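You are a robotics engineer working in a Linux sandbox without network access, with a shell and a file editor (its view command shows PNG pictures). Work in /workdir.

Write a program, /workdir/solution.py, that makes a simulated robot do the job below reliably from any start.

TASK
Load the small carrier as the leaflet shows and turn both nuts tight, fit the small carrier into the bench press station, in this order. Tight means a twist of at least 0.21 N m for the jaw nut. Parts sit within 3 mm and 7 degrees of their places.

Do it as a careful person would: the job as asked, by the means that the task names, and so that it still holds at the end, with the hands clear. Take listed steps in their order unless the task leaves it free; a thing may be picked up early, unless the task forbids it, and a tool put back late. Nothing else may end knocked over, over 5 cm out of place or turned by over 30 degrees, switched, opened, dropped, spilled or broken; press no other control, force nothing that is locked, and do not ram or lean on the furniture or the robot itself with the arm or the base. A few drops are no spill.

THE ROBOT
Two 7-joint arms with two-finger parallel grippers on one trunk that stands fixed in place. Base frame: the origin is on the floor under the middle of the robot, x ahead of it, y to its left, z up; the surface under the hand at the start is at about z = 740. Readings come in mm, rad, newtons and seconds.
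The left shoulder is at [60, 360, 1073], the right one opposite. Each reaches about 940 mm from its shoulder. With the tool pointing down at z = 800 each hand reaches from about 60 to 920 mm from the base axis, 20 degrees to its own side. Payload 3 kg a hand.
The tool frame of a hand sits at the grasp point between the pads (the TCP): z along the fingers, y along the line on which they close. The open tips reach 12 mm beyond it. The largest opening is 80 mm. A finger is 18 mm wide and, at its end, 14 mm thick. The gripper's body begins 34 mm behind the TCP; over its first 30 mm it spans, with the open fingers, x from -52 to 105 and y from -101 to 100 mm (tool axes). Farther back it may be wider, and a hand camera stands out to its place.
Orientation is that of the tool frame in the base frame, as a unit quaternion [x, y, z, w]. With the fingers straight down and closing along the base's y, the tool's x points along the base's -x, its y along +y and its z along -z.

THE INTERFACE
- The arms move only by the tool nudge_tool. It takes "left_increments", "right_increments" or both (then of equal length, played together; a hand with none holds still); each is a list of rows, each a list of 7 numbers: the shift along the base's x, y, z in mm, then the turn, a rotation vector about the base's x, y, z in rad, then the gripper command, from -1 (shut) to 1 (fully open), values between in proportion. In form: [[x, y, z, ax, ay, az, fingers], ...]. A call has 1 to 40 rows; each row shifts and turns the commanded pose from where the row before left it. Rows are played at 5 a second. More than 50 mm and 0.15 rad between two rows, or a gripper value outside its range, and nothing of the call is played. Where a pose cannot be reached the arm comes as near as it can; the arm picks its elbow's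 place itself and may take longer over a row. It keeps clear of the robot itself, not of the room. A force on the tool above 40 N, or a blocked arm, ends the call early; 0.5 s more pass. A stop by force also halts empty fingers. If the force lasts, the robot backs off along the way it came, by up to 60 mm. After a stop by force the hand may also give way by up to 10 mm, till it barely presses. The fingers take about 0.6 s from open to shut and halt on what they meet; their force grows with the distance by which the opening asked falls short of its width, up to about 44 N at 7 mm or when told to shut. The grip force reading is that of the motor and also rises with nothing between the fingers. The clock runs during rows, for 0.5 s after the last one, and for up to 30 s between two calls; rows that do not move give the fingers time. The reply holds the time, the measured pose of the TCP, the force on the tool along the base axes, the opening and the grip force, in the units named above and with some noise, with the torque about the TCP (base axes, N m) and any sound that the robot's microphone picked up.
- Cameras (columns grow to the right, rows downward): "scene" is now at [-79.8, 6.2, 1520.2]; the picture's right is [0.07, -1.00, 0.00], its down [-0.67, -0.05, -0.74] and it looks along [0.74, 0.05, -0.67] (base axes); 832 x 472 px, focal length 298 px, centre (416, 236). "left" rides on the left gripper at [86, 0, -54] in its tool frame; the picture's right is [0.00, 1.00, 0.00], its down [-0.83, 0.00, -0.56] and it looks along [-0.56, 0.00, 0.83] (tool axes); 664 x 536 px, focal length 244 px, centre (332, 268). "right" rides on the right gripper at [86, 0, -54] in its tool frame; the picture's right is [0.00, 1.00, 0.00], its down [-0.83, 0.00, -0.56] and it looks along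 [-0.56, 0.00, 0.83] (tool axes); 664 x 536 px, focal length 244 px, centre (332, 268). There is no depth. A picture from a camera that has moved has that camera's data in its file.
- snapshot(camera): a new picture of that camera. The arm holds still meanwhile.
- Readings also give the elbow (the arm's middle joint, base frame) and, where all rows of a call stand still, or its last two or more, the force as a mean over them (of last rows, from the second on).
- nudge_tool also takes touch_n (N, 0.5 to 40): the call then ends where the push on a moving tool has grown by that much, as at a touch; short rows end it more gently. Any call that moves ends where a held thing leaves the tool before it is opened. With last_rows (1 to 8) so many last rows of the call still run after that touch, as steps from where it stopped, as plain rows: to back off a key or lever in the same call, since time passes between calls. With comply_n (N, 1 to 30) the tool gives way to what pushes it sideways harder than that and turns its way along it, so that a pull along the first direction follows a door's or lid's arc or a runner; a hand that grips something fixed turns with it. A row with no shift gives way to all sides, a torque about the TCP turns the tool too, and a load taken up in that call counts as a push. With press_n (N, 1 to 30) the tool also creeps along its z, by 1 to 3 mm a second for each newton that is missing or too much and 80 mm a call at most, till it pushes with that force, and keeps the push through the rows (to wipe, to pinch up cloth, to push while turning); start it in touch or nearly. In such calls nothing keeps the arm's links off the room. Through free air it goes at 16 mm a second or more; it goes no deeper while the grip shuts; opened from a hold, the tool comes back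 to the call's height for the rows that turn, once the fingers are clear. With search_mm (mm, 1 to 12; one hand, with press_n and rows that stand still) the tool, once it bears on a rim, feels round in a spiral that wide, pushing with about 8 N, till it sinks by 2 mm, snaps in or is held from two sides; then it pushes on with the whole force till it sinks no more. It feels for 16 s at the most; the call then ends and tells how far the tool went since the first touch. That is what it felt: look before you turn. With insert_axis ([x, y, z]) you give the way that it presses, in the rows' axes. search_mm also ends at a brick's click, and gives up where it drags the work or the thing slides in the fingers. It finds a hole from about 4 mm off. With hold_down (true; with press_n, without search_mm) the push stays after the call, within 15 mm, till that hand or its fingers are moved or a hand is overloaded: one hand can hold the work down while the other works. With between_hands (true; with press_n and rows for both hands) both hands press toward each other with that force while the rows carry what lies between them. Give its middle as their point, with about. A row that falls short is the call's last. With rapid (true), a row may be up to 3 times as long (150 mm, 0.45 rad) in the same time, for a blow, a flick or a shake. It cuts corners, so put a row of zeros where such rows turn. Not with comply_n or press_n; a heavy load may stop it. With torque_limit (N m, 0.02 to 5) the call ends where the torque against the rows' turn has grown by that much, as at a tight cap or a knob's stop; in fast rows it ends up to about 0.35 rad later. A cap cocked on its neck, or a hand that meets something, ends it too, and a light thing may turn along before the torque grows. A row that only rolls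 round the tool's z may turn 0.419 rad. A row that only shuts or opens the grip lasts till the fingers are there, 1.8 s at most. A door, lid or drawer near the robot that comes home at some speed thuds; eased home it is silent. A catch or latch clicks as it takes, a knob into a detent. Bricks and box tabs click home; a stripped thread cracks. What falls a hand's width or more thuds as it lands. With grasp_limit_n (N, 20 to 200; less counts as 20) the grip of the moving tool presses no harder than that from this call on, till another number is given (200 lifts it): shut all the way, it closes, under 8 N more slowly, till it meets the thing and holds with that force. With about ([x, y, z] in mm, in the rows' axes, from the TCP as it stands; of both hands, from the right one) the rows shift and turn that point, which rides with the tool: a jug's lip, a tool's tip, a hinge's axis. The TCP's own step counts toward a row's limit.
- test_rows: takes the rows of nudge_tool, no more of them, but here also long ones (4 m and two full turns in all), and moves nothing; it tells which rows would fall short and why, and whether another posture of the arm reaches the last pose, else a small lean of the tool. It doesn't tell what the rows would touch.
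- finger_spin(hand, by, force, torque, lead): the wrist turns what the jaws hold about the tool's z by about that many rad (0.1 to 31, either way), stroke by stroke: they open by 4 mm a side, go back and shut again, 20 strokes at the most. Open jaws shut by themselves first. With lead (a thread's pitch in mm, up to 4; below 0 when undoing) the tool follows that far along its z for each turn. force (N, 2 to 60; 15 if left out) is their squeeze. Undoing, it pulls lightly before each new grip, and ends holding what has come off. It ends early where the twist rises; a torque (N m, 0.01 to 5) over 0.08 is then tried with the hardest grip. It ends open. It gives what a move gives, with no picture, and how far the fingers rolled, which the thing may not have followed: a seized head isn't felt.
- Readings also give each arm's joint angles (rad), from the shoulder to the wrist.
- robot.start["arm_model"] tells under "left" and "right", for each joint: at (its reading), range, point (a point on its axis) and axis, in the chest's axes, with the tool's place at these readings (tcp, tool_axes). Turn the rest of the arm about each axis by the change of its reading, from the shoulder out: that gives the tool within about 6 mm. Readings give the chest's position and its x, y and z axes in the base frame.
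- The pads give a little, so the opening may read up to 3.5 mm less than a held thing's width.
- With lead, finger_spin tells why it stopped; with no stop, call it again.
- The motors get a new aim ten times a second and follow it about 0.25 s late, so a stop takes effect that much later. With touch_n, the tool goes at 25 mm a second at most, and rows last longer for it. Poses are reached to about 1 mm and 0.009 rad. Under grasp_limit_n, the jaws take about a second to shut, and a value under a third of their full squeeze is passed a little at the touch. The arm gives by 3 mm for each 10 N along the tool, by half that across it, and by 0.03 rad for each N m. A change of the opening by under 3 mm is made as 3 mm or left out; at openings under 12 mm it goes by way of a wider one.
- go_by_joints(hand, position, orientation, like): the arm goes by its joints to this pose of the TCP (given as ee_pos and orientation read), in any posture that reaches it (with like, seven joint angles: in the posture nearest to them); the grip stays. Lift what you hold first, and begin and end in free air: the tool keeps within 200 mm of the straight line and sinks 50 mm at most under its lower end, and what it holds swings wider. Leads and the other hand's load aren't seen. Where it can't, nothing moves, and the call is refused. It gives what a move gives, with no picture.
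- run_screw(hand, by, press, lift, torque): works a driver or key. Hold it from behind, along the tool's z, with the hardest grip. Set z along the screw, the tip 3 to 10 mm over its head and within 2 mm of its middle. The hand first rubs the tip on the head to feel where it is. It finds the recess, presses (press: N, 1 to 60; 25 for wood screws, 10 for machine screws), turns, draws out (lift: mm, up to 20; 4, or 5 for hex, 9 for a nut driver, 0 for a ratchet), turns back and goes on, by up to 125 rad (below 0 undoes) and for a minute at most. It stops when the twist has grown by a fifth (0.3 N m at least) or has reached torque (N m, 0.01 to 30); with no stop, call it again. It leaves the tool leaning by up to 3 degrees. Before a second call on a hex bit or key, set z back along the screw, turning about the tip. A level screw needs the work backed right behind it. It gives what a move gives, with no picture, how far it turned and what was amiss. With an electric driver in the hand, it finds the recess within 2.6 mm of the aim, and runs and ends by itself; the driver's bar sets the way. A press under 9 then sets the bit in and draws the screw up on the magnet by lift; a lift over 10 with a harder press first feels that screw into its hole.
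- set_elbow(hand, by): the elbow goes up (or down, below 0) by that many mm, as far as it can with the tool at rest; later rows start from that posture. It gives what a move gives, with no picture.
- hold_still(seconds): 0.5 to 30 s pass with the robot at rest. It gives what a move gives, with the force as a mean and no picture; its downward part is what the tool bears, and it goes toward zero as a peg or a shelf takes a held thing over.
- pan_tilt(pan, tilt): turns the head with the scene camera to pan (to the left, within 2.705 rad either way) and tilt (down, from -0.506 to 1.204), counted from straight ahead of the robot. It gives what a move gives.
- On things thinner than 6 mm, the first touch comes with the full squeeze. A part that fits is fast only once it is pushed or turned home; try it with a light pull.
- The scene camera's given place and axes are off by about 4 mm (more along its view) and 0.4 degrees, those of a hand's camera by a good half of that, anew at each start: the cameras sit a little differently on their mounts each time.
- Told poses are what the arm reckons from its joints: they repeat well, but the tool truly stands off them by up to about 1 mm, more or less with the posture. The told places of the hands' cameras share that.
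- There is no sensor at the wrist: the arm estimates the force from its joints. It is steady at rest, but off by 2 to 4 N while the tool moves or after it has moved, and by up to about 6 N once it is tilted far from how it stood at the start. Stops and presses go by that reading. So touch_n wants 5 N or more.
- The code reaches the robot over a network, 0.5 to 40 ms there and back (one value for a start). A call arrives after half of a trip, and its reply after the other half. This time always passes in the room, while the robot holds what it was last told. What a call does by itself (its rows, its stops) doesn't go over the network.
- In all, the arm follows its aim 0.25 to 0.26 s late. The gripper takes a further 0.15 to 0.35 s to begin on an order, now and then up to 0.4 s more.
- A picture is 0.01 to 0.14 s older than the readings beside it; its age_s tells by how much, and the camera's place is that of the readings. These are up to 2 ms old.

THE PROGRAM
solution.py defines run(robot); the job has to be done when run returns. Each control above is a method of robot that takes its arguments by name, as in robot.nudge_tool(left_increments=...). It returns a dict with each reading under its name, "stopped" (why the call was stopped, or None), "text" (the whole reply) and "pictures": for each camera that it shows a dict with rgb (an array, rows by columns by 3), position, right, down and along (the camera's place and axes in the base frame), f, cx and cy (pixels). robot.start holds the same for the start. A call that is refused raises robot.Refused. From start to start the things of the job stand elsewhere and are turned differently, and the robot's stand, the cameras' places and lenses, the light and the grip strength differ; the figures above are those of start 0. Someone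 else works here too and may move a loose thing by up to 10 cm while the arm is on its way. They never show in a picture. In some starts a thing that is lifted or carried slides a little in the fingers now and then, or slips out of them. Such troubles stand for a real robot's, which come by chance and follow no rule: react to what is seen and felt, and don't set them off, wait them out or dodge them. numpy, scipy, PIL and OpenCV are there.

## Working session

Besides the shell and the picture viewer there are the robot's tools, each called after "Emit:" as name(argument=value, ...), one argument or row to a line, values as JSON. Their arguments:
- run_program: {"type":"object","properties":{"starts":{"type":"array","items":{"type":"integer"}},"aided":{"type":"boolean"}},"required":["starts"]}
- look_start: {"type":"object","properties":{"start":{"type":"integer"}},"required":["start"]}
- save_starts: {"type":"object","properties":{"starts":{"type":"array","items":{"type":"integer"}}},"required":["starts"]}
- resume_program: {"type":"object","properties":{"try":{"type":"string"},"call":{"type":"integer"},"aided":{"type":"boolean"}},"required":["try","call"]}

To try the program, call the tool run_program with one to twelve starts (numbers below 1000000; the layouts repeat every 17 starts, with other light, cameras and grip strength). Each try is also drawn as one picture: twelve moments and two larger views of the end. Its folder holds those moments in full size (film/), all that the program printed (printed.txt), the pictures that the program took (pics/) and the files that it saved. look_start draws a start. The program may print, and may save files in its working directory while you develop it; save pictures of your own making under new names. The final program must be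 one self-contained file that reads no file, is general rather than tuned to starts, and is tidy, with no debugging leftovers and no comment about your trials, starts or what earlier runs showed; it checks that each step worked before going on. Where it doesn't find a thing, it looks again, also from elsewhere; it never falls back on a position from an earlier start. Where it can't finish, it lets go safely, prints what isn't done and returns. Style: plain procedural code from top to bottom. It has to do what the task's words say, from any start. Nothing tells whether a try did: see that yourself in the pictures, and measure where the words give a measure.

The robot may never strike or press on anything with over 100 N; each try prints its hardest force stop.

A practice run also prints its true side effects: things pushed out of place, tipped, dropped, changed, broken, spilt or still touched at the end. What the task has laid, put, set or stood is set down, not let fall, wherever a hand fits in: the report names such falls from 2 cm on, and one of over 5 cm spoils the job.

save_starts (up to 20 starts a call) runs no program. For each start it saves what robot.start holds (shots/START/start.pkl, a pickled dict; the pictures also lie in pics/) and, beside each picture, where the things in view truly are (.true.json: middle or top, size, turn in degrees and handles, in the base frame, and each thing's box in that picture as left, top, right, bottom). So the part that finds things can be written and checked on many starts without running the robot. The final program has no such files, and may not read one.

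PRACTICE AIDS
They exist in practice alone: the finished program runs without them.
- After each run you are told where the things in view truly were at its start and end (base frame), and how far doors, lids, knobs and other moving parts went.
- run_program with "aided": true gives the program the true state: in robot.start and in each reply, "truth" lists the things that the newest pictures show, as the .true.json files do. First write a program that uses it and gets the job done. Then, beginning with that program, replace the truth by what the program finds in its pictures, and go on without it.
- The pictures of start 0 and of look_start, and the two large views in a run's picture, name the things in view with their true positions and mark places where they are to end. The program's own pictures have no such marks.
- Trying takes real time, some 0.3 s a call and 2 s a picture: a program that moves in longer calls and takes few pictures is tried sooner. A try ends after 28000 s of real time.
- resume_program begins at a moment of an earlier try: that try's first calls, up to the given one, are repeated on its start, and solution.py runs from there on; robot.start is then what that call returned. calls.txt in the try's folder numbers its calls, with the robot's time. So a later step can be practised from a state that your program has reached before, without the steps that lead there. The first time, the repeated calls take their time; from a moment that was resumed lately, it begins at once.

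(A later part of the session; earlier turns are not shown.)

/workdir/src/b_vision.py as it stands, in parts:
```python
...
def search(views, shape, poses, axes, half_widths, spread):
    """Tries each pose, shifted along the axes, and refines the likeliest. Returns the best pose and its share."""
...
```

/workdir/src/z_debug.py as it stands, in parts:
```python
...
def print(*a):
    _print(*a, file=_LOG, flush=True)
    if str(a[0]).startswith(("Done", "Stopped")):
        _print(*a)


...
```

Emit:
run_program(
  starts=[124,125,126,127,128,129,130,131,132,133,134,135],
  aided=true,
)

```text
start 124: the program ran to its end; ended at 1106 s after 718 calls; force stops 0; side effects: none; picture: runs/073_start124/film.png
truly, at the start (base frame, mm): small carrier middle [723.0, 83.0, 789.0], turned -92.0 degrees; carrier dowel middle [657.0, 506.0, 757.0], turned -115.0 degrees; side plate middle [701.0, 458.0, 767.0], turned -115.0 degrees; carrier dowel middle [638.0, 465.0, 757.0], turned -115.0 degrees; side plate middle [659.0, 367.0, 767.0], turned -115.0 degrees; nylon pad middle [749.0, 312.0, 758.0], turned -115.0 degrees; finned head middle [801.0, 425.0, 781.0], turned -115.0 degrees; clamp jaw middle [778.0, -120.0, 763.0], turned -67.0 degrees; short guide middle [635.0, -108.0, 764.0], turned -67.0 degrees; guide drift middle [669.0, -190.0, 761.0], turned -67.0 degrees; short guide middle [652.0, -149.0, 764.0], turned -67.0 degrees; guide drift middle [687.0, -230.0, 761.0], turned -67.0 degrees; jaw nut middle [701.0, -109.0, 765.0], turned -67.0 degrees; jaw nut middle [732.0, -183.0, 765.0], turned -67.0 degrees; bench press station top [910.0, 90.0, 770.0], turned -90.0 degrees; jaw board middle [721.0, -144.0, 752.0], turned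 -67.0 degrees
truly, at the end (base frame, mm): small carrier middle [911.0, 91.0, 819.0], turned -89.0 degrees; side plate middle [917.0, 92.0, 796.0], turned -89.0 degrees; nylon pad middle [961.0, 92.0, 786.0], turned 91.0 degrees; finned head middle [962.0, 91.0, 817.0], turned -89.0 degrees; clamp jaw middle [961.0, 92.0, 849.0], turned -89.0 degrees; short guide middle [962.0, 109.0, 850.0], turned -90.0 degrees; guide drift middle [962.0, 109.0, 873.0], turned -89.0 degrees; short guide middle [962.0, 73.0, 850.0], turned -90.0 degrees; guide drift middle [962.0, 73.0, 873.0], turned -90.0 degrees; jaw nut middle [962.0, 26.0, 861.0], turned -126.0 degrees; jaw nut middle [960.0, 158.0, 861.0], turned -154.0 degrees; bench press station top [910.0, 90.0, 770.0], turned -90.0 degrees; head board middle [721.0, 394.0, 747.0], turned -115.0 degrees
Done: the carrier is loaded, its nuts are tight and it stands in the press.

start 125: the program ran to its end; ended at 1052 s after 683 calls; force stops 0; side effects: none; picture: runs/073_start125/film.png
truly, at the start (base frame, mm): small carrier middle [711.0, 85.0, 789.0], turned -107.0 degrees; carrier dowel middle [668.0, 512.0, 757.0], turned -107.0 degrees; side plate middle [718.0, 471.0, 767.0], turned -107.0 degrees; carrier dowel middle [655.0, 469.0, 757.0], turned -107.0 degrees; side plate middle [689.0, 375.0, 767.0], turned -107.0 degrees; nylon pad middle [786.0, 333.0, 758.0], turned -107.0 degrees; finned head middle [822.0, 451.0, 781.0], turned -107.0 degrees; clamp jaw middle [775.0, -143.0, 763.0], turned -58.0 degrees; short guide middle [632.0, -153.0, 764.0], turned -58.0 degrees; guide drift middle [678.0, -228.0, 761.0], turned -58.0 degrees; short guide middle [655.0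, -191.0, 764.0], turned -58.0 degrees; guide drift middle [702.0, -266.0, 761.0], turned -58.0 degrees; jaw nut middle [697.0, -144.0, 765.0], turned -58.0 degrees; jaw nut middle [739.0, -212.0, 765.0], turned -58.0 degrees; bench press station top [910.0, 90.0, 770.0], turned -90.0 degrees; jaw board middle [722.0, -175.0, 752.0], turned -58.0 degrees
truly, at the end (base frame, mm): small carrier middle [911.0, 89.0, 819.0], turned -90.0 degrees; side plate middle [917.0, 89.0, 796.0], turned -90.0 degrees; nylon pad middle [961.0, 90.0, 786.0], turned -89.0 degrees; finned head middle [961.0, 89.0, 817.0], turned -90.0 degrees; clamp jaw middle [961.0, 90.0, 849.0], turned -90.0 degrees; short guide middle [961.0, 107.0, 850.0], turned -89.0 degrees; guide drift middle [961.0, 108.0, 873.0], turned -90.0 degrees; short guide middle [961.0, 71.0, 850.0], turned -90.0 degrees; guide drift middle [961.0, 71.0, 873.0], turned -90.0 degrees; jaw nut middle [961.0, 23.0, 861.0], turned -156.0 degrees; jaw nut middle [960.0, 155.0, 861.0], turned -152.0 degrees; bench press station top [910.0, 90.0, 770.0], turned -90.0 degrees; head board middle [747.0, 410.0, 747.0], turned -107.0 degrees
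Done: the carrier is loaded, its nuts are tight and it stands in the press.

start 126: the program ran to its end; ended at 1175 s after 741 calls; force stops 0; side effects: none; picture: runs/073_start126/film.png
truly, at the start (base frame, mm): small carrier middle [720.0, 102.0, 789.0], turned -118.0 degrees; carrier dowel middle [596.0, 465.0, 757.0], turned -95.0 degrees; side plate middle [654.0, 435.0, 767.0], turned -95.0 degrees; carrier dowel middle [593.0, 420.0, 757.0], turned -95.0 degrees; side plate middle [646.0, 335.0, 767.0], turned -95.0 degrees; nylon pad middle [749.0, 314.0, 758.0], turned -95.0 degrees; finned head middle [760.0, 438.0, 781.0], turned -95.0 degrees; clamp jaw middle [797.0, -175.0, 763.0], turned -102.0 degrees; short guide middle [687.0, -84.0, 764.0], turned -102.0 degrees; guide drift middle [668.0, -170.0, 761.0], turned -102.0 degrees; short guide middle [678.0, -127.0, 764.0], turned -102.0 degrees; guide drift middle [659.0, -213.0, 761.0], turned -102.0 degrees; jaw nut middle [740.0, -122.0, 765.0], turned -102.0 degrees; jaw nut middle [723.0, -200.0, 765.0], turned -102.0 degrees; bench press station top [910.0, 90.0, 770.0], turned -90.0 degrees; head board middle [695.0, 381.0, 747.0], turned -95.0 degrees
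truly, at the end (base frame, mm): small carrier middle [909.0, 90.0, 819.0], turned -90.0 degrees; side plate middle [915.0, 91.0, 796.0], turned -90.0 degrees; nylon pad middle [959.0, 90.0, 786.0], turned -90.0 degrees; finned head middle [959.0, 90.0, 817.0], turned -90.0 degrees; clamp jaw middle [958.0, 91.0, 849.0], turned -90.0 degrees; short guide middle [959.0, 108.0, 850.0], turned -86.0 degrees; guide drift middle [959.0, 108.0, 873.0], turned -89.0 degrees; short guide middle [959.0, 72.0, 850.0], turned -90.0 degrees; guide drift middle [959.0, 72.0, 873.0], turned -89.0 degrees; jaw nut middle [959.0, 24.0, 861.0], turned -161.0 degrees; jaw nut middle [958.0, 156.0, 861.0], turned -154.0 degrees; bench press station top [910.0, 90.0, 770.0], turned -90.0 degrees; head board middle [695.0, 381.0, 747.0], turned -95.0 degrees
Done: the carrier is loaded, its nuts are tight and it stands in the press.

start 127: the program ran to its end; ended at 1066 s after 697 calls; force stops 0; side effects: none; picture: runs/073_start127/film.png
truly, at the start (base frame, mm): small carrier middle [677.0, 41.0, 789.0], turned -93.0 degrees; carrier dowel middle [615.0, 440.0, 757.0], turned -73.0 degrees; side plate middle [679.0, 433.0, 767.0], turned -73.0 degrees; carrier dowel middle [628.0, 397.0, 757.0], turned -73.0 degrees; side plate middle [708.0, 337.0, 767.0], turned -73.0 degrees; nylon pad middle [812.0, 356.0, 758.0], turned -73.0 degrees; finned head middle [776.0, 475.0, 781.0], turned -73.0 degrees; clamp jaw middle [873.0, -209.0, 763.0], turned -112.0 degrees; short guide middle [779.0, -101.0, 764.0], turned -112.0 degrees; guide drift middle [746.0, -183.0, 761.0], turned -112.0 degrees; short guide middle [763.0, -142.0, 764.0], turned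 -112.0 degrees; guide drift middle [730.0, -224.0, 761.0], turned -112.0 degrees; jaw nut middle [825.0, -147.0, 765.0], turned -112.0 degrees; jaw nut middle [796.0, -222.0, 765.0], turned -112.0 degrees; bench press station top [910.0, 90.0, 770.0], turned -90.0 degrees; jaw board middle [815.0, -186.0, 752.0], turned -112.0 degrees
truly, at the end (base frame, mm): small carrier middle [910.0, 89.0, 819.0], turned -90.0 degrees; side plate middle [916.0, 90.0, 796.0], turned -90.0 degrees; nylon pad middle [961.0, 89.0, 786.0], turned -90.0 degrees; finned head middle [961.0, 89.0, 817.0], turned -90.0 degrees; clamp jaw middle [960.0, 89.0, 849.0], turned -90.0 degrees; short guide middle [960.0, 107.0, 850.0], turned -90.0 degrees; guide drift middle [960.0, 107.0, 873.0], turned -90.0 degrees; short guide middle [960.0, 71.0, 850.0], turned -90.0 degrees; guide drift middle [960.0, 71.0, 873.0], turned -91.0 degrees; jaw nut middle [960.0, 24.0, 861.0], turned -156.0 degrees; jaw nut middle [960.0, 156.0, 861.0], turned -152.0 degrees; bench press station top [910.0, 90.0, 770.0], turned -90.0 degrees; head board middle [737.0, 398.0, 747.0], turned -73.0 degrees
Done: the carrier is loaded, its nuts are tight and it stands in the press.

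start 128: the program ran to its end; ended at 1198 s after 730 calls; force stops 0; side effects: none; picture: runs/073_start128/film.png
truly, at the start (base frame, mm): small carrier middle [707.0, 99.0, 789.0], turned -114.0 degrees; carrier dowel middle [602.0, 453.0, 757.0], turned -94.0 degrees; side plate middle [661.0, 424.0, 767.0], turned -94.0 degrees; carrier dowel middle [599.0, 408.0, 757.0], turned -94.0 degrees; side plate middle [654.0, 324.0, 767.0], turned -94.0 degrees; nylon pad middle [758.0, 305.0, 758.0], turned -94.0 degrees; finned head middle [766.0, 429.0, 781.0], turned -94.0 degrees; clamp jaw middle [852.0, -151.0, 763.0], turned -85.0 degrees; short guide middle [720.0, -95.0, 764.0], turned -85.0 degrees; guide drift middle [727.0, -183.0, 761.0], turned -85.0 degrees; short guide middle [723.0, -139.0, 764.0], turned -85.0 degrees; guide drift middle [730.0, -226.0, 761.0], turned -85.0 degrees; jaw nut middle [782.0, -116.0, 765.0], turned -85.0 degrees; jaw nut middle [788.0, -196.0, 765.0], turned -85.0 degrees; bench press station top [910.0, 90.0, 770.0], turned -90.0 degrees; jaw board middle [790.0, -155.0, 752.0], turned -85.0 degrees
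truly, at the end (base frame, mm): small carrier middle [911.0, 90.0, 819.0], turned -90.0 degrees; side plate middle [916.0, 90.0, 796.0], turned -90.0 degrees; nylon pad middle [960.0, 90.0, 786.0], turned -90.0 degrees; finned head middle [960.0, 89.0, 817.0], turned -90.0 degrees; clamp jaw middle [960.0, 90.0, 849.0], turned -90.0 degrees; short guide middle [960.0, 107.0, 850.0], turned -89.0 degrees; guide drift middle [960.0, 107.0, 873.0], turned -90.0 degrees; short guide middle [960.0, 71.0, 850.0], turned -90.0 degrees; guide drift middle [960.0, 71.0, 873.0], turned -90.0 degrees; jaw nut middle [960.0, 24.0, 861.0], turned -160.0 degrees; jaw nut middle [960.0, 156.0, 861.0], turned -153.0 degrees; bench press station top [910.0, 90.0, 770.0], turned -90.0 degrees; head board middle [702.0, 371.0, 747.0], turned -94.0 degrees
Done: the carrier is loaded, its nuts are tight and it stands in the press.

start 129: the program ran to its end; ended at 1045 s after 691 calls; force stops 0; side effects: none; picture: runs/073_start129/film.png
truly, at the start (base frame, mm): small carrier middle [741.0, 86.0, 789.0], turned -81.0 degrees; carrier dowel middle [620.0, 402.0, 757.0], turned -74.0 degrees; side plate middle [685.0, 395.0, 767.0], turned -74.0 degrees; carrier dowel middle [632.0, 359.0, 757.0], turned -74.0 degrees; side plate middle [712.0, 298.0, 767.0], turned -74.0 degrees; nylon pad middle [816.0, 316.0, 758.0], turned -74.0 degrees; finned head middle [782.0, 435.0, 781.0], turned -74.0 degrees; clamp jaw middle [832.0, -147.0, 763.0], turned -87.0 degrees; short guide middle [702.0, -88.0, 764.0], turned -87.0 degrees; guide drift middle [707.0, -176.0, 761.0], turned -87.0 degrees; short guide middle [704.0, -132.0, 764.0], turned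 -87.0 degrees; guide drift middle [709.0, -220.0, 761.0], turned -87.0 degrees; jaw nut middle [763.0, -111.0, 765.0], turned -87.0 degrees; jaw nut middle [767.0, -191.0, 765.0], turned -87.0 degrees; bench press station top [910.0, 90.0, 770.0], turned -90.0 degrees; jaw board middle [770.0, -151.0, 752.0], turned -87.0 degrees
truly, at the end (base frame, mm): small carrier middle [911.0, 90.0, 819.0], turned -89.0 degrees; side plate middle [916.0, 90.0, 796.0], turned -89.0 degrees; nylon pad middle [961.0, 90.0, 786.0], turned -89.0 degrees; finned head middle [961.0, 90.0, 817.0], turned -89.0 degrees; clamp jaw middle [960.0, 91.0, 849.0], turned -89.0 degrees; short guide middle [961.0, 108.0, 850.0], turned -89.0 degrees; guide drift middle [961.0, 108.0, 873.0], turned -89.0 degrees; short guide middle [961.0, 72.0, 850.0], turned -89.0 degrees; guide drift middle [961.0, 72.0, 873.0], turned -90.0 degrees; jaw nut middle [961.0, 25.0, 861.0], turned -163.0 degrees; jaw nut middle [959.0, 157.0, 861.0], turned -150.0 degrees; bench press station top [910.0, 90.0, 770.0], turned -90.0 degrees; head board middle [741.0, 359.0, 747.0], turned -74.0 degrees
Done: the carrier is loaded, its nuts are tight and it stands in the press.

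start 130: the program ran to its end; ended at 1087 s after 696 calls; force stops 0; side effects: none; picture: runs/073_start130/film.png
truly, at the start (base frame, mm): small carrier middle [716.0, 66.0, 789.0], turned -93.0 degrees; carrier dowel middle [676.0, 451.0, 757.0], turned -104.0 degrees; side plate middle [728.0, 412.0, 767.0], turned -104.0 degrees; carrier dowel middle [665.0, 408.0, 757.0], turned -104.0 degrees; side plate middle [704.0, 315.0, 767.0], turned -104.0 degrees; nylon pad middle [802.0, 278.0, 758.0], turned -104.0 degrees; finned head middle [833.0, 398.0, 781.0], turned -104.0 degrees; clamp jaw middle [859.0, -196.0, 763.0], turned -110.0 degrees; short guide middle [763.0, -90.0, 764.0], turned -110.0 degrees; guide drift middle [733.0, -173.0, 761.0], turned -110.0 degrees; short guide middle [748.0, -131.0, 764.0], turned -110.0 degrees; guide drift middle [717.0, -214.0, 761.0], turned -110.0 degrees; jaw nut middle [810.0, -135.0, 765.0], turned -110.0 degrees; jaw nut middle [783.0, -210.0, 765.0], turned -110.0 degrees; bench press station top [910.0, 90.0, 770.0], turned -90.0 degrees; jaw board middle [801.0, -174.0, 752.0], turned -110.0 degrees
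truly, at the end (base frame, mm): small carrier middle [911.0, 91.0, 819.0], turned -90.0 degrees; side plate middle [917.0, 91.0, 796.0], turned -90.0 degrees; nylon pad middle [960.0, 91.0, 786.0], turned -90.0 degrees; finned head middle [959.0, 90.0, 817.0], turned -90.0 degrees; clamp jaw middle [960.0, 91.0, 849.0], turned -90.0 degrees; short guide middle [959.0, 108.0, 850.0], turned -90.0 degrees; guide drift middle [959.0, 108.0, 873.0], turned -89.0 degrees; short guide middle [959.0, 72.0, 850.0], turned -91.0 degrees; guide drift middle [959.0, 72.0, 873.0], turned -89.0 degrees; jaw nut middle [961.0, 25.0, 861.0], turned -151.0 degrees; jaw nut middle [960.0, 157.0, 861.0], turned -148.0 degrees; bench press station top [910.0, 90.0, 770.0], turned -90.0 degrees; head board middle [760.0, 353.0, 747.0], turned -104.0 degrees
Done: the carrier is loaded, its nuts are tight and it stands in the press.

start 131: the program ran to its end; ended at 1167 s after 735 calls; force stops 0; side effects: none; picture: runs/073_start131/film.png
truly, at the start (base frame, mm): small carrier middle [671.0, 99.0, 789.0], turned -103.0 degrees; carrier dowel middle [620.0, 417.0, 757.0], turned -81.0 degrees; side plate middle [684.0, 402.0, 767.0], turned -81.0 degrees; carrier dowel middle [627.0, 373.0, 757.0], turned -81.0 degrees; side plate middle [698.0, 303.0, 767.0], turned -81.0 degrees; nylon pad middle [804.0, 307.0, 758.0], turned -81.0 degrees; finned head middle [786.0, 429.0, 781.0], turned -81.0 degrees; clamp jaw middle [746.0, -119.0, 763.0], turned -83.0 degrees; short guide middle [612.0, -69.0, 764.0], turned -83.0 degrees; guide drift middle [623.0, -156.0, 761.0], turned -83.0 degrees; short guide middle [617.0, -112.0, 764.0], turned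 -83.0 degrees; guide drift middle [628.0, -200.0, 761.0], turned -83.0 degrees; jaw nut middle [675.0, -87.0, 765.0], turned -83.0 degrees; jaw nut middle [684.0, -167.0, 765.0], turned -83.0 degrees; bench press station top [910.0, 90.0, 770.0], turned -90.0 degrees; head board middle [736.0, 359.0, 747.0], turned -81.0 degrees
truly, at the end (base frame, mm): small carrier middle [911.0, 90.0, 819.0], turned -90.0 degrees; side plate middle [917.0, 90.0, 796.0], turned -90.0 degrees; nylon pad middle [960.0, 90.0, 786.0], turned -90.0 degrees; finned head middle [961.0, 90.0, 817.0], turned -90.0 degrees; clamp jaw middle [960.0, 90.0, 849.0], turned -90.0 degrees; short guide middle [961.0, 107.0, 850.0], turned -89.0 degrees; guide drift middle [961.0, 107.0, 873.0], turned -90.0 degrees; short guide middle [961.0, 71.0, 850.0], turned -89.0 degrees; guide drift middle [961.0, 71.0, 873.0], turned -89.0 degrees; jaw nut middle [961.0, 24.0, 861.0], turned -162.0 degrees; jaw nut middle [961.0, 156.0, 861.0], turned -151.0 degrees; bench press station top [910.0, 90.0, 770.0], turned -90.0 degrees; head board middle [736.0, 359.0, 747.0], turned -81.0 degrees
Done: the carrier is loaded, its nuts are tight and it stands in the press.

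start 132: the program ran to its end; ended at 1051 s after 693 calls; force stops 0; side effects: none; picture: runs/073_start132/film.png
truly, at the start (base frame, mm): small carrier middle [652.0, 48.0, 789.0], turned -86.0 degrees; carrier dowel middle [588.0, 388.0, 757.0], turned -60.0 degrees; side plate middle [653.0, 396.0, 767.0], turned -60.0 degrees; carrier dowel middle [611.0, 349.0, 757.0], turned -60.0 degrees; side plate middle [702.0, 310.0, 767.0], turned -60.0 degrees; nylon pad middle [800.0, 351.0, 758.0], turned -60.0 degrees; finned head middle [738.0, 459.0, 781.0], turned -60.0 degrees; clamp jaw middle [853.0, -175.0, 763.0], turned -87.0 degrees; short guide middle [723.0, -115.0, 764.0], turned -87.0 degrees; guide drift middle [727.0, -203.0, 761.0], turned -87.0 degrees; short guide middle [725.0, -159.0, 764.0], turned -87.0 degrees; guide drift middle [729.0, -247.0, 761.0], turned -87.0 degrees; jaw nut middle [784.0, -139.0, 765.0], turned -87.0 degrees; jaw nut middle [787.0, -218.0, 765.0], turned -87.0 degrees; bench press station top [910.0, 90.0, 770.0], turned -90.0 degrees; head board middle [717.0, 375.0, 747.0], turned -60.0 degrees
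truly, at the end (base frame, mm): small carrier middle [910.0, 90.0, 819.0], turned -90.0 degrees; side plate middle [916.0, 91.0, 796.0], turned -90.0 degrees; nylon pad middle [960.0, 90.0, 786.0], turned -90.0 degrees; finned head middle [960.0, 90.0, 817.0], turned -90.0 degrees; clamp jaw middle [960.0, 91.0, 849.0], turned -90.0 degrees; short guide middle [960.0, 108.0, 850.0], turned -90.0 degrees; guide drift middle [959.0, 108.0, 873.0], turned -90.0 degrees; short guide middle [960.0, 72.0, 850.0], turned -90.0 degrees; guide drift middle [960.0, 72.0, 873.0], turned -90.0 degrees; jaw nut middle [960.0, 24.0, 861.0], turned -144.0 degrees; jaw nut middle [959.0, 156.0, 861.0], turned -146.0 degrees; bench press station top [910.0, 90.0, 770.0], turned -90.0 degrees; head board middle [717.0, 375.0, 747.0], turned -60.0 degrees
Done: the carrier is loaded, its nuts are tight and it stands in the press.

start 133: the program ran to its end; ended at 1119 s after 697 calls; force stops 0; side effects: none; picture: runs/073_start133/film.png
truly, at the start (base frame, mm): small carrier middle [665.0, 57.0, 789.0], turned -98.0 degrees; carrier dowel middle [612.0, 431.0, 757.0], turned -83.0 degrees; side plate middle [674.0, 413.0, 767.0], turned -83.0 degrees; carrier dowel middle [617.0, 386.0, 757.0], turned -83.0 degrees; side plate middle [686.0, 314.0, 767.0], turned -83.0 degrees; nylon pad middle [791.0, 314.0, 758.0], turned -83.0 degrees; finned head middle [777.0, 437.0, 781.0], turned -83.0 degrees; clamp jaw middle [856.0, -164.0, 763.0], turned -75.0 degrees; short guide middle [716.0, -134.0, 764.0], turned -75.0 degrees; guide drift middle [739.0, -218.0, 761.0], turned -75.0 degrees; short guide middle [728.0, -176.0, 764.0], turned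 -75.0 degrees; guide drift middle [751.0, -261.0, 761.0], turned -75.0 degrees; jaw nut middle [781.0, -143.0, 765.0], turned -75.0 degrees; jaw nut middle [802.0, -220.0, 765.0], turned -75.0 degrees; bench press station top [910.0, 90.0, 770.0], turned -90.0 degrees; head board middle [725.0, 368.0, 747.0], turned -83.0 degrees
truly, at the end (base frame, mm): small carrier middle [911.0, 91.0, 819.0], turned -90.0 degrees; side plate middle [916.0, 90.0, 796.0], turned -90.0 degrees; nylon pad middle [960.0, 90.0, 786.0], turned -90.0 degrees; finned head middle [960.0, 90.0, 817.0], turned -90.0 degrees; clamp jaw middle [961.0, 91.0, 849.0], turned -90.0 degrees; short guide middle [960.0, 108.0, 850.0], turned -90.0 degrees; guide drift middle [960.0, 108.0, 873.0], turned -89.0 degrees; short guide middle [960.0, 72.0, 850.0], turned -89.0 degrees; guide drift middle [960.0, 72.0, 873.0], turned -89.0 degrees; jaw nut middle [960.0, 25.0, 861.0], turned -158.0 degrees; jaw nut middle [960.0, 157.0, 861.0], turned -149.0 degrees; bench press station top [910.0, 90.0, 770.0], turned -90.0 degrees; head board middle [725.0, 368.0, 747.0], turned -83.0 degrees
Done: the carrier is loaded, its nuts are tight and it stands in the press.

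start 134: the program ran to its end; ended at 1802 s after 947 calls; force stops 0; side effects: none; picture: runs/073_start134/film.png
truly, at the start (base frame, mm): small carrier middle [707.0, 98.0, 789.0], turned -102.0 degrees; carrier dowel middle [664.0, 510.0, 757.0], turned -115.0 degrees; side plate middle [707.0, 462.0, 767.0], turned -115.0 degrees; carrier dowel middle [645.0, 470.0, 757.0], turned -115.0 degrees; side plate middle [665.0, 372.0, 767.0], turned -115.0 degrees; nylon pad middle [755.0, 316.0, 758.0], turned -115.0 degrees; finned head middle [808.0, 428.0, 781.0], turned -115.0 degrees; clamp jaw middle [868.0, -174.0, 763.0], turned -99.0 degrees; short guide middle [752.0, -90.0, 764.0], turned -99.0 degrees; guide drift middle [739.0, -177.0, 761.0], turned -99.0 degrees; short guide middle [746.0, -134.0, 764.0], turned -99.0 degrees; guide drift middle [733.0, -221.0, 761.0], turned -99.0 degrees; jaw nut middle [808.0, -125.0, 765.0], turned -99.0 degrees; jaw nut middle [796.0, -204.0, 765.0], turned -99.0 degrees; bench press station top [910.0, 90.0, 770.0], turned -90.0 degrees; head board middle [727.0, 398.0, 747.0], turned -115.0 degrees
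truly, at the end (base frame, mm): small carrier middle [911.0, 89.0, 819.0], turned -90.0 degrees; side plate middle [917.0, 89.0, 796.0], turned 90.0 degrees; nylon pad middle [960.0, 89.0, 786.0], turned -90.0 degrees; finned head middle [960.0, 89.0, 817.0], turned -90.0 degrees; clamp jaw middle [961.0, 89.0, 849.0], turned -90.0 degrees; short guide middle [960.0, 107.0, 850.0], turned -90.0 degrees; guide drift middle [960.0, 107.0, 873.0], turned -90.0 degrees; short guide middle [960.0, 71.0, 850.0], turned -90.0 degrees; guide drift middle [960.0, 71.0, 873.0], turned -90.0 degrees; jaw nut middle [961.0, 23.0, 861.0], turned -148.0 degrees; jaw nut middle [960.0, 155.0, 861.0], turned -140.0 degrees; bench press station top [910.0, 90.0, 770.0], turned -90.0 degrees; head board middle [727.0, 398.0, 747.0], turned -115.0 degrees
Done: the carrier is loaded, its nuts are tight and it stands in the press.

start 135: the program ran to its end; ended at 1310 s after 768 calls; force stops 0; side effects: none; picture: runs/073_start135/film.png
truly, at the start (base frame, mm): small carrier middle [724.0, 79.0, 789.0], turned -106.0 degrees; carrier dowel middle [668.0, 429.0, 757.0], turned -87.0 degrees; side plate middle [729.0, 407.0, 767.0], turned -87.0 degrees; carrier dowel middle [670.0, 384.0, 757.0], turned -87.0 degrees; side plate middle [733.0, 307.0, 767.0], turned -87.0 degrees; nylon pad middle [839.0, 300.0, 758.0], turned -87.0 degrees; finned head middle [833.0, 424.0, 781.0], turned -87.0 degrees; clamp jaw middle [851.0, -208.0, 763.0], turned -92.0 degrees; short guide middle [727.0, -136.0, 764.0], turned -92.0 degrees; guide drift middle [723.0, -224.0, 761.0], turned -92.0 degrees; short guide middle [725.0, -180.0, 764.0], turned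 -92.0 degrees; guide drift middle [721.0, -268.0, 761.0], turned -92.0 degrees; jaw nut middle [786.0, -165.0, 765.0], turned -92.0 degrees; jaw nut middle [782.0, -245.0, 765.0], turned -92.0 degrees; bench press station top [910.0, 90.0, 770.0], turned -90.0 degrees; jaw board middle [789.0, -205.0, 752.0], turned -92.0 degrees
truly, at the end (base frame, mm): small carrier middle [911.0, 88.0, 819.0], turned -90.0 degrees; side plate middle [916.0, 89.0, 796.0], turned -90.0 degrees; nylon pad middle [961.0, 88.0, 786.0], turned -90.0 degrees; finned head middle [960.0, 88.0, 817.0], turned -89.0 degrees; clamp jaw middle [960.0, 88.0, 849.0], turned -90.0 degrees; short guide middle [960.0, 106.0, 850.0], turned -89.0 degrees; guide drift middle [960.0, 106.0, 873.0], turned -80.0 degrees; short guide middle [960.0, 70.0, 850.0], turned -89.0 degrees; guide drift middle [960.0, 70.0, 873.0], turned -89.0 degrees; jaw nut middle [961.0, 23.0, 861.0], turned -151.0 degrees; jaw nut middle [960.0, 155.0, 861.0], turned -146.0 degrees; bench press station top [910.0, 90.0, 770.0], turned -90.0 degrees; head board middle [776.0, 359.0, 747.0], turned -87.0 degrees
Done: the carrier is loaded, its nuts are tight and it stands in the press.
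```

```bash
cd /workdir; for s in 124 125 126 127 128 129 130 131 132 133 134 135; do echo "== $s"; grep -E "put_on_bench|find_loose|STOP|drag_clear|push_clear|wind_up" runs/073_start$s/log.txt | grep -vE "touch|twist|torque" | cut -c1-200; done; python - <<'E'
import re,glob,collections,numpy as np
S=collections.defaultdict(list)
for f in sorted(glob.glob('/workdir/runs/073_start*/log.txt')):
    by=collections.OrderedDict()
    for l in open(f):
        m=re.search(r'#(\d+) see_hold (.+?) \(.*share ([\d.]+)',l)
        if m: by.setdefault((m[1],m[2]),[]).append(float(m[3]))
    for (c,k),v in by.items(): S[k].append((max(v[:2]),v,f[-12:-8],c))
for k,v in S.items():
    v.sort(key=lambda x:x[0]); print(k,len(v),v[:4], 'median',v[len(v)//2][0])
E
```

```text
== 124
 124.5 c91    l carry {} [751.8 229.3 780.6] F [-1.5, 1.0, 1.3] Tz 0.02 w 0.0 23.3 STOP  the held thing left the tool; the commanded  
 124.5 c91 == put_on_bench left
 137.6 c98 == find_loose left nylon pad
== 125
== 126
== 127
== 128
 196.9 c150 == put_on_bench left
 220.6 c162 == find_loose left near side plate
== 129
== 130
== 131
 121.9 c89 == find_loose left nylon pad
 196.8 c111 == put_on_bench left
 210.1 c120 == find_loose left nylon pad
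== 132
== 133
== 134
 189.8 c148    l carry {} [673.4 341.6 808.7] F [1.0, 0.0, 0.3] Tz -0.1 w 0.0 19.1 STOP  the held thing left the tool; the commanded  
 189.8 c148 == put_on_bench left
 196.2 c152 == find_loose left near side plate
 328.4 c209 == put_on_bench left
 344.7 c218 == find_loose left finned head
 505.8 c291    r carry {} [784.8 -95.  812.8] F [-0.1, -2.2, 2.1] Tz -0.03 w 0.0 18.0 STOP  the held thing left the tool; the commanded  
 505.8 c291 == put_on_bench right
 511.7 c295 == find_loose right clamp jaw
 566.7 c313 == push_clear right jaw
 566.7 c313 == drag_clear right jaw
 590.1 c320 == find_loose right clamp jaw
 670.9 c347 == find_loose right clamp jaw
 751.9 c374 == find_loose right clamp jaw
 806.4 c392 == push_clear right jaw
 806.4 c392 == drag_clear right jaw
 834.3 c399 == find_loose right clamp jaw
 916.2 c426 == find_loose right clamp jaw
== 135
 129.0 c93    l carry {} [751.8  89.8 786. ] F [2.5, 1.7, 0.4] Tz -0.2 w 41.4 0.1 STOP  the held thing left the tool; the commanded  
 129.0 c93 == put_on_bench left
 140.2 c99 == find_loose left nylon pad
 240.4 c142 == find_loose left nylon pad
dowel 72 [(0.67, [0.66, 0.67, 0.64], 't133', '41'), (0.68, [0.66, 0.68, 0.66], 't133', '37'), (0.68, [0.68, 0.68, 0.69], 't134', '41'), (0.69, [0.69, 0.69, 0.67], 't130', '37')] median 0.79
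pad 35 [(0.71, [0.71, 0.71, 0.78], 't124', '133'), (0.72, [0.72, 0.72, 0.72], 't128', '102'), (0.74, [0.73, 0.74, 0.74], 't135', '130'), (0.8, [0.8, 0.8, 0.8], 't130', '103')] median 0.93
side plate 76 [(0.69, [0.61, 0.69, 0.9], 't128', '150'), (0.82, [0.82, 0.81, 0.81], 't134', '182'), (0.84, [0.82, 0.84, 0.84], 't125', '155'), (0.84, [0.81, 0.84, 0.85], 't129', '122')] median 0.93
head 37 [(0.46, [0.11, 0.46, 0.9], 't134', '209'), (0.84, [0.78, 0.84, 0.84], 't134', '244'), (0.84, [0.84, 0.84, 0.84], 't134', '253'), (0.85, [0.84, 0.85, 0.85], 't134', '248')] median 0.9
jaw 36 [(0.8, [0.79, 0.8, 0.8], 't135', '290'), (0.83, [0.83, 0.83, 0.83], 't132', '227'), (0.84, [0.84, 0.84, 0.84], 't132', '222'), (0.85, [0.84, 0.85, 0.84], 't124', '247')] median 0.9
nut 71 [(0.66, [0.64, 0.66, 0.67], 't132', '283'), (0.71, [0.69, 0.71, 0.71], 't132', '278'), (0.71, [0.69, 0.71, 0.71], 't135', '322'), (0.72, [0.72, 0.72, 0.73], 't135', '318')] median 0.83
guide 72 [(0.63, [0.58, 0.63, 0.67], 't132', '534'), (0.64, [0.63, 0.64, 0.68], 't132', '543'), (0.66, [0.64, 0.66, 0.65], 't135', '611'), (0.67, [0.65, 0.67, 0.69], 't135', '620')] median 0.81
drift 72 [(0.54, [0.46, 0.54, 0.55], 't135', '696'), (0.56, [0.48, 0.56, 0.56], 't132', '620'), (0.62, [0.59, 0.62, 0.63], 't135', '700'), (0.63, [0.62, 0.63, 0.63], 't130', '600')] median 0.77
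```

```bash
cd /workdir; ./pl.sh 073_start134 285 470 | cut -c1-190
```

```text
 497.3 c285 #285 over_part jaw (841.9 -169.4 757.7 y170.8 t0.0) share 0.99 | true-est [ 0.1 -0.6] z [758.0, 768.0] yaw -9.0 tilt 0
 501.1 c288 r pick {'touch_n': 8} [ 841.9 -169.4 773.5] F [-1.0, -0.8, 2.8] Tz -0.07 w 45.9 0.1
 503.0 c289 r pick {} [ 841.8 -169. 773.6] F [-1.0, -1.8, 2.1] Tz -0.04 w 36.0 23.9
 505.8 c291 r carry {} [784.8 -95. 812.8] F [-0.1, -2.2, 2.1] Tz -0.03 w 0.0 18.0 STOP the held thing left the tool; the commanded
 505.8 c291 == put_on_bench right
 511.7 c295 == slide_carrier
 511.7 c295 == find_loose right clamp jaw
 520.8 c304 truly [([825.0, -144.0, 773.0], -7.0, 39, [758.0, 789.0])]
 566.7 c313 refine 3 jaw (825.3 -143.1 772.3 y172.6 t39.4) share 0.97 | true-est [-0.3 -0.9] z [758.0, 789.0] yaw -7.0 tilt 39
 566.7 c313 == push_clear right jaw
 566.7 c313 == drag_clear right jaw
 579.7 c315 r drag_clear {'touch_n': 5} [ 826.7 -144.9 797. ] F [1.0, -0.6, 2.2] Tz 0.03 w 1.5 0.0 TOUCH
 582.5 c316 r drag_clear {'touch_n': 20} [ 854.2 -133. 794.9] F [1.7, -1.0, 0.8] Tz -0.06 w 1.5 0.1
 590.1 c320 == slide_carrier
 590.1 c320 == find_loose right clamp jaw
 598.4 c329 truly [([837.0, -145.0, 770.0], -7.0, 23, [758.0, 781.0])]
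 644.5 c338 refine 3 jaw (836.5 -144.5 768.9 y172.6 t23.1) share 0.94 | true-est [ 0.5 -0.5] z [758.0, 781.0] yaw -7.0 tilt 23
 644.5 c338 grasp [ 839.9 -145. 778. 3.1 22.9 82.6] in part [ 0. -0. 13.6] z [ 0. -0. -1.] y [ 1. 0. -0.] w 36
 659.7 c339 r travel {} [ 849.2 -146.4 828.4] F [-0.3, -1.2, 0.5] Tz -0.18 w 45.9 0.0 ['right hand out of reach, approached as far as the arm can: row 20 (row 20: the arm
 662.0 c341 r pick {'touch_n': 8} [ 841.3 -144.3 795.2] F [-1.0, -1.2, 1.9] Tz -0.12 w 45.9 0.0
 663.3 c342 r pick {} [ 841.4 -144.7 795.1] F [-2.3, 0.6, 0.4] Tz -0.13 w 0.0 19.0
 664.8 c343 r pick {} [ 841.4 -144.7 795.1] F [-2.3, 0.6, 0.4] Tz -0.12 w 46.5 0.1
 670.9 c347 == slide_carrier
 670.9 c347 == find_loose right clamp jaw
 679.2 c356 truly [([837.0, -145.0, 770.0], -7.0, 23, [758.0, 781.0])]
 725.5 c365 refine 3 jaw (836.8 -144.3 768.8 y172.6 t23.1) share 0.97 | true-est [ 0.2 -0.7] z [758.0, 781.0] yaw -7.0 tilt 23
 725.5 c365 grasp [ 840.1 -144.7 778. 3.1 22.9 82.6] in part [ 0. -0. 13.6] z [-0. -0. -1.] y [1. 0. 0.] w 36
 742.0 c367 r pick {} [ 847.4 -146.3 818.6] F [-0.5, 0.5, 0.1] Tz -0.13 w 45.9 0.0 ['right hand out of reach, approached as far as the arm can: row 1 (row 1: the arm is s
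 743.5 c368 r pick {'touch_n': 8} [ 840. -144.4 795.9] F [-0.6, -1.5, 0.0] Tz 0.0 w 45.9 0.1
 744.8 c369 r pick {} [ 840. -144.6 795.9] F [-1.6, -0.2, 1.1] Tz -0.1 w 0.0 18.3
 746.1 c370 r pick {} [ 840. -144.6 795.9] F [-1.6, -0.3, 1.2] Tz -0.1 w 46.2 0.1
 751.9 c374 == slide_carrier
 751.9 c374 == find_loose right clamp jaw
 760.0 c383 truly [([837.0, -145.0, 770.0], -7.0, 23, [758.0, 781.0])]
 806.4 c392 refine 3 jaw (836.7 -144.4 768.7 y172.5 t23.0) share 0.96 | true-est [ 0.3 -0.6] z [758.0, 781.0] yaw -7.0 tilt 23
 806.4 c392 == push_clear right jaw
 806.4 c392 == drag_clear right jaw
 823.3 c394 r drag_clear {'touch_n': 5} [ 839.1 -145.4 791.5] F [2.1, -0.1, 1.0] Tz 0.06 w 2.1 0.2 TOUCH
 826.2 c395 r drag_clear {'touch_n': 20} [ 866.1 -134.5 789.8] F [1.1, 0.6, 0.7] Tz -0.11 w 2.1 0.0
 834.3 c399 == slide_carrier
 834.3 c399 == find_loose right clamp jaw
 842.5 c408 truly [([842.0, -145.0, 768.0], -12.0, 16, [758.0, 777.0])]
 888.8 c417 refine 3 jaw (841.6 -144.5 766.8 y167.9 t15.8) share 0.98 | true-est [ 0.4 -0.5] z [758.0, 777.0] yaw -12.0 tilt 16
 888.8 c417 grasp [ 843.9 -145.1 775.1 3.4 15.4 77.9] in part [ 0. 0. 13.6] z [ 0. -0. -1.] y [1. 0. 0.] w 36
 907.4 c420 r pick {'touch_n': 8} [ 843.7 -145. 788.1] F [-0.5, -0.7, 1.6] Tz 0.03 w 45.9 0.0
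 908.7 c421 r pick {} [ 843.6 -145.2 788.1] F [-1.4, -1.2, 1.8] Tz 0.0 w 0.0 19.1
 910.2 c422 r pick {} [ 843.7 -145.2 788.1] F [-1.5, -1.3, 1.8] Tz 0.0 w 46.5 0.0
 916.2 c426 == slide_carrier
 916.2 c426 == find_loose right clamp jaw
 924.5 c435 truly [([846.0, -146.0, 763.0], -11.0, 0, [758.0, 768.0])]
 970.7 c444 refine 3 jaw (845.7 -145.5 762.1 y168.8 t0.2) share 0.99 | true-est [ 0.3 -0.5] z [758.0, 768.0] yaw -11.0 tilt 0
 970.7 c444 == draw_closer right
 987.7 c446 r draw_closer {'touch_n': 10} [ 876.1 -150.9 775. ] F [3.2, -0.4, 0.4] Tz -0.02 w 44.1 0.0
 988.8 c447 r draw_closer {'touch_n': 30} [ 865.2 -149.4 777.3] F [4.7, -3.0, 0.3] Tz -0.09 w 44.1 0.1
 996.4 c451 #451 over_part jaw (843.8 -145.8 757.7 y168.7 t0.2) share 0.99 | true-est [ 0.2 -0.2] z [758.0, 768.0] yaw -11.0 tilt 0
 996.4 c451 grasp [ 840.7 -161.4 772.5 17.7 -3.5 78.7] in part [-0. 15.9 14.3] z [-0. -0.3 -1. ] y [1. 0. 0.] w 36
1001.6 c454 r pick {'touch_n': 8} [ 841.3 -161.4 772. ] F [-1.9, -2.4, 2.0] Tz -0.03 w 45.9 0.1
1002.9 c455 r pick {} [ 841.5 -161.4 772.1] F [-1.7, -1.8, 1.2] Tz -0.01 w 35.7 24.2
1007.9 c459 #459 see_hold jaw (724.5 -3.5 807.1 y175.3 t0.2) share 0.97 | true-est [ 0.5 -0.5] z [807.0, 818.0] yaw -5.0 tilt 0
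1007.9 c459 #459 see_hold jaw (724.5 -3.5 807.1 y175.3 t0.3) share 0.97 | true-est [ 0.5 -0.5] z [807.0, 818.0] yaw -5.0 tilt 0
1007.9 c459 #459 see_hold jaw (724.5 -3.5 807.1 y175.3 t0.3) share 0.97 | true-est [ 0.5 -0.5] z [807.0, 818.0] yaw -5.0 tilt 0
1012.0 c463 #463 see_hold jaw (684.0 44.3 849.2 y177.2 t0.3) share 0.99 | true-est [ 0. -0.3] z [849.0, 860.0] yaw -3.0 tilt 0
1012.0 c463 #463 see_hold jaw (684.0 44.3 849.2 y177.2 t0.3) share 0.99 | true-est [ 0. -0.3] z [849.0, 860.0] yaw -3.0 tilt 0
1012.0 c463 #463 see_hold jaw (684.0 44.3 849.2 y177.2 t0.3) share 0.99 | true-est [ 0. -0.3] z [849.0, 860.0] yaw -3.0 tilt 0
1016.5 c468 #468 see_hold jaw (644.3 91.7 849.6 y179.7 t0.6) share 0.99 | true-est [-0.3 0.3] z [850.0, 861.0] yaw 0.0 tilt 0
1016.5 c468 #468 see_hold jaw (644.3 91.7 849.6 y179.7 t0.5) share 0.99 | true-est [-0.3 0.3] z [850.0, 861.0] yaw 0.0 tilt 0
1016.5 c468 #468 see_hold jaw (644.3 91.7 849.6 y179.7 t0.5) share 0.99 | true-est [-0.3 0.3] z [850.0, 861.0] yaw 0.0 tilt 0
1016.5 c468 #468 follow_carrier stack (643.4 91.3 739.2 y-0.5 t0.1) share 0.85 | true-est [ 0.2 -0.6] z [740.0, 838.0] yaw 0.0 tilt 0
Done: the carrier is loaded, its nuts are tight and it stands in the press.
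```

```bash
cd /workdir; cat src/a_shapes.py
```

```text
"""Loads the small carrier, tightens its nuts and fits it into the bench press.

Things are found by matching edge models of them to the pictures of the hand cameras.
Lengths are in mm, angles in degrees, and a pose is a 4 x 4 matrix in the base frame.
"""
import contextlib
import functools
import itertools

import cv2
import numpy as np
from scipy.ndimage import gaussian_filter1d, maximum_filter, maximum_filter1d
from scipy.spatial import ConvexHull
from scipy.spatial.transform import Rotation

TABLE = 740.0
SHOULDER = {"left": np.array([60.0, 360.0, 1073.0]), "right": np.array([60.0, -360.0, 1073.0])}
SIDE = {"left": 1, "right": -1}


# ---------------------------------------------------------------- poses

def shift(x=0.0, y=0.0, z=0.0):
    pose = np.eye(4)
    pose[:3, 3] = x, y, z
    return pose


def turn(x=0.0, y=0.0, z=0.0):
    pose = np.eye(4)
    pose[:3, :3] = Rotation.from_rotvec([x, y, z], degrees=True).as_matrix()
    return pose


def upright(x, y, z, yaw=0.0):
    return shift(x, y, z) @ turn(z=yaw)


def moved(pose, points):
    return np.asarray(points, float) @ pose[:3, :3].T + pose[:3, 3]


def yaw_of(pose):
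    return np.degrees(np.arctan2(pose[1, 0] - pose[0, 1], pose[0, 0] + pose[1, 1]))


def tilt_of(pose):
    return np.degrees(np.arccos(np.clip(pose[2, 2], -1, 1)))


def wrapped(angle, period=360.0):
    return (angle + period / 2) % period - period / 2


def apart(one, other):
    return np.linalg.norm(one[:2, 3] - other[:2, 3])


def alike(one, other, distance, angle):
    between = Rotation.from_matrix(one[:3, :3].T @ other[:3, :3])
    return apart(one, other) < distance and np.degrees(between.magnitude()) < angle


inverse = np.linalg.inv
DOWN = turn(y=180)
LENS = shift(85.7, 0, -54.6) @ turn(y=-34.2) @ turn(z=90)


# ---------------------------------------------------------------- shapes
# A shape has edges (a point and a direction in each row), rods (x, y, radius, bottom, top),
# whose outline depends on where they are seen from, and convex solids, as planes and as corners.

def shape_of(edges=(), rods=(), solids=(), corners=()):
    return {"edges": np.reshape(edges, (-1, 6)), "rods": list(rods), "solids": list(solids), "corners": list(corners)}


def joined(*shapes):
    return shape_of(np.vstack([shape["edges"] for shape in shapes]),
                    *[[item for shape in shapes for item in shape[key]] for key in ("rods", "solids", "corners")])


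def placed(shape, pose):
    edges = np.hstack([moved(pose, shape["edges"][:, :3]), shape["edges"][:, 3:] @ pose[:3, :3].T])
    rods = [(*moved(pose, (x, y, 0))[:2], r, z0 + pose[2, 3], z1 + pose[2, 3])
            for x, y, r, z0, z1 in shape["rods"]]
    return shape_of(edges, rods, [solid @ inverse(pose) for solid in shape["solids"]],
                    [moved(pose, corners) for corners in shape["corners"]])


def line(start, end, gap):
    start, way = np.array(start, float), np.subtract(end, start)
    length = np.linalg.norm(way)
    count = max(2, int(length / gap))
    along = (np.arange(count)[:, None] + 0.5) / count
    return np.hstack([start + along * way, np.tile(way / length, (count, 1))])


def path(corners, gap):
    return shape_of(np.vstack([line(a, b, gap) for a, b in zip(corners, corners[1:])]))


def ring(x, y, z, radius):
    angles = np.linspace(0, 2 * np.pi, int(10 + 2 * radius), endpoint=False)
    cos, sin = np.cos(angles), np.sin(angles)
    return shape_of(np.stack([x + radius * cos, y + radius * sin, z + 0 * cos, -sin, cos, 0 * cos], 1))


def frame(x, y, z, half_x, half_y, gap, corner=1.0):
    sides = []
    for s in (1, -1):
        sides.append(line((x - half_x + corner, y + s * half_y, z), (x + half_x - corner, y + s * half_y, z), gap))
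        sides.append(line((x + s * half_x, y - half_y + corner, z), (x + s * half_x, y + half_y - corner, z), gap))
    return shape_of(np.vstack(sides))


def hull(points):
    planes = np.unique(ConvexHull(points).equations.round(5), axis=0)
    return shape_of(solids=[planes], corners=[np.array(points, float)])


def box(x, y, half_x, half_y, bottom, top):
    return hull([(x + a * half_x, y + b * half_y, z) for a in (1, -1) for b in (1, -1) for z in (bottom, top)])


def slab(x, y, half_x, half_y, bottom, top, gap, corner=1.0):
    return joined(frame(x, y, top, half_x, half_y, gap, corner), frame(x, y, bottom, half_x, half_y, gap, corner),
                  box(x, y, half_x, half_y, bottom, top))


def rod(x, y, radius, bottom, top):
    ends = np.vstack([ring(x, y, z, radius)["edges"][:, :3] for z in (bottom, top)])
    return joined(shape_of(rods=[(x, y, radius, bottom + 1, top - 1)]), hull(ends))


def cylinder(radius, bottom, top, chamfer):
    rims = joined(ring(0, 0, bottom + chamfer, radius), ring(0, 0, top - chamfer, radius),
                  ring(0, 0, top, radius - chamfer))
    return joined(rims, shape_of(rods=[(0, 0, radius, bottom + chamfer, top - chamfer)]), hull(rims["edges"][:, :3]))


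def both_sides(build):
    return joined(build(1), build(-1))


PLATE_OUTLINE = [(-25, 0), (25, 0), (25, 34), (13, 46), (-13, 46), (-25, 34), (-25, 0)]
RAIL_OUTLINE = [(45, 82), (-39, 82), (-70, 94), (-70, 110), (45, 110)]

SHAPES = {
    "carrier": joined(
        slab(0, 0, 54, 80, 0, 12, 6, corner=5),
        both_sides(lambda s: joined(ring(0, 32 * s, 12, 6.4), rod(0, 66 * s, 3.7, 12, 97),
                                    frame(43.5 * s, 0, 19, 2.55, 25.2, 5), frame(43.5 * s, 0, 19, 8, 32, 6),
                                    box(43.5 * s, 0, 8, 32, 12, 19))),
        frame(-64, 0, 30, 10, 16, 6), box(-64, 0, 10, 16, 0, 30),
        box(-110, 0, 36, 14, 9, 37), box(-149.5, 0, 3.5, 20, 2, 43)),
    "press": joined(
        path([(-73, -100, 30), (-73, 100, 30)], 7), path([(-73, -100, 24), (-73, 100, 24)], 7),
        path([(56, -75, 30), (56, 75, 30)], 7), box(17, 0, 90, 110, 0, 30),
        both_sides(lambda s: joined(path([(x, y * s, 42) for x, y in RAIL_OUTLINE], 6),
                                    path([(x, y * s, 30) for x, y in RAIL_OUTLINE[:3]], 6),
                                    hull([(x, y * s, z) for x, y in RAIL_OUTLINE for z in (30, 42)])))),
    "head board": joined(slab(0, 0, 130, 125, 0, 14, 12, corner=10),
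                         box(-105, 52.5, 7, 30, 13, 14.2), box(-45, 0, 4, 76, 13, 14.2)),
    "jaw board": joined(slab(0, 0, 95, 95, 0, 18, 10, corner=10),
                        box(-65, 0, 7, 73, 17, 18.2), both_sides(lambda s: box(-5.5, 40 * s, 3, 3, 17, 24))),
    "dowel": cylinder(6, 0, 26.4, 1),
    "pad": joined(slab(0, 0, 26, 48, 0, 8, 4, corner=4), both_sides(lambda s: ring(0, 32 * s, 8, 6.4))),
    "side plate": joined(
        both_sides(lambda s: joined(path([(2.7 * s, y, z) for y, z in PLATE_OUTLINE], 3),
                                    path([(-2, 25 * s, 34), (2, 25 * s, 34)], 1),
                                    path([(-2, 13 * s, 46), (2, 13 * s, 46)], 1),
                                    path([(-2, 25 * s, 0), (2, 25 * s, 0)], 1))),
        hull([(x, y, z) for x in (2.7, -2.7) for y, z in PLATE_OUTLINE])),
    "head": joined(
        slab(0, 0, 38.8, 48, 1, 36.6, 5, corner=6), slab(0, 0, 23, 35.8, 36.6, 54, 4, corner=6),
        both_sides(lambda s: ring(0, 18 * s, 53.7, 6))),
    "jaw": joined(slab(0, 0, 18, 80, 0, 10, 5, corner=4),
                  both_sides(lambda s: joined(ring(0, 18 * s, 10, 7.9), ring(0, 66 * s, 10, 4.5)))),
    "nut": joined(cylinder(15, 5.6, 14.6, 0.05), ring(0, 0, 14.6, 4.3), rod(0, 0, 8, 0, 5.6), ring(0, 0, 0, 8)),
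    "guide": joined(cylinder(5.8, 0, 40, 0.6), ring(0, 0, 40, 3.4)),
    "drift": joined(cylinder(7.7, 13, 33, 0.7), rod(0, 0, 2.9, 0, 13)),
}


def finger_solids(opening):
    """The two fingers, in the tool frame."""
    inner = opening / 2
    outline = [(8, -4), (14, -4), (28, -19), (28, -40), (14, -40)]
    return both_sides(lambda s: joined(box(0, s * (inner + 7), 9.5, 7, -5.5, 11),
                                       hull([(x, s * (inner + y), z) for x in (10, -10) for y, z in outline])))


def box_points(x, y, z, gap):
    """Points on the faces of a box that spans the given ranges."""
    steps = [np.linspace(start, end, int(abs(end - start) / gap) + 2) for start, end in (x, y, z)]
    grid = np.stack(np.meshgrid(*steps), -1).reshape(-1, 3)
    return grid[((grid == grid.min(0)) | (grid == grid.max(0))).any(1)]


@functools.cache
def hand_points(opening):
    """Points on the hand, its camera and the wrist, in the tool frame."""
    fingers = [box_points((-half, half), (s * (opening / 2 + inner), s * (opening / 2 + outer)), z, 2.5)
               for half, inner, outer, z in ((9, 0, 15, (-4, 12)), (10, 8, 22, (-12, -4)), (11, 10, 29, (-34, -12)))
               for s in (1, -1)]
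    rest = [box_points(x, (-half, half), z, 4)
            for x, half, z in (((-22, 22), 104, (-42, -33)), ((-32, 32), 104, (-108, -42)),
                               ((-50, -32), 18, (-80, -42)), ((32, 104), 17, (-85, -57)), ((70, 90), 17, (-57, -47)),
                               ((-55, 55), 55, (-150, -108)), ((-70, 70), 70, (-270, -150)))]
    return np.vstack(fingers + rest)


@functools.cache
def forearm_points():
    """Points round the forearm's end, which bulges out along the wrist's axis (y) and runs back along -z."""
    rim = ring(0, 0, 0, 70)["edges"][::2, :2]
    side = [(x, y, z) for x, z in rim for y in range(0, 126, 5)]
    end = [(x * share, 150 - 25 * share ** 2, z * share) for x, z in rim for share in np.arange(0.1, 1, 0.08)]
    return np.vstack([side, end, box_points((-50, 50), (60, 130), (-150, 0), 5)])


def pad_edges(opening):
    """The edges of the black pads that the hand's camera sees, in the tool frame."""
    runs = [((8.7, 1, 9.7), (8.7, 8, 9.7)), ((8.7, 9.45, 9.4), (8.7, 9.6, -3.1)),
            ((6.7, 9.25, -4.6), (-7.3, 9.25, -4.6)),
            ((-9.3, 3, -5), (-9.3, 8, -5)), ((-9.3, 0.4, 0.9), (-9.3, 0.4, -3.6))]
    return joined(*[path([(x, s * (opening / 2 + y), z) for x, y, z in run], 0.8) for run in runs for s in (1, -1)])
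```

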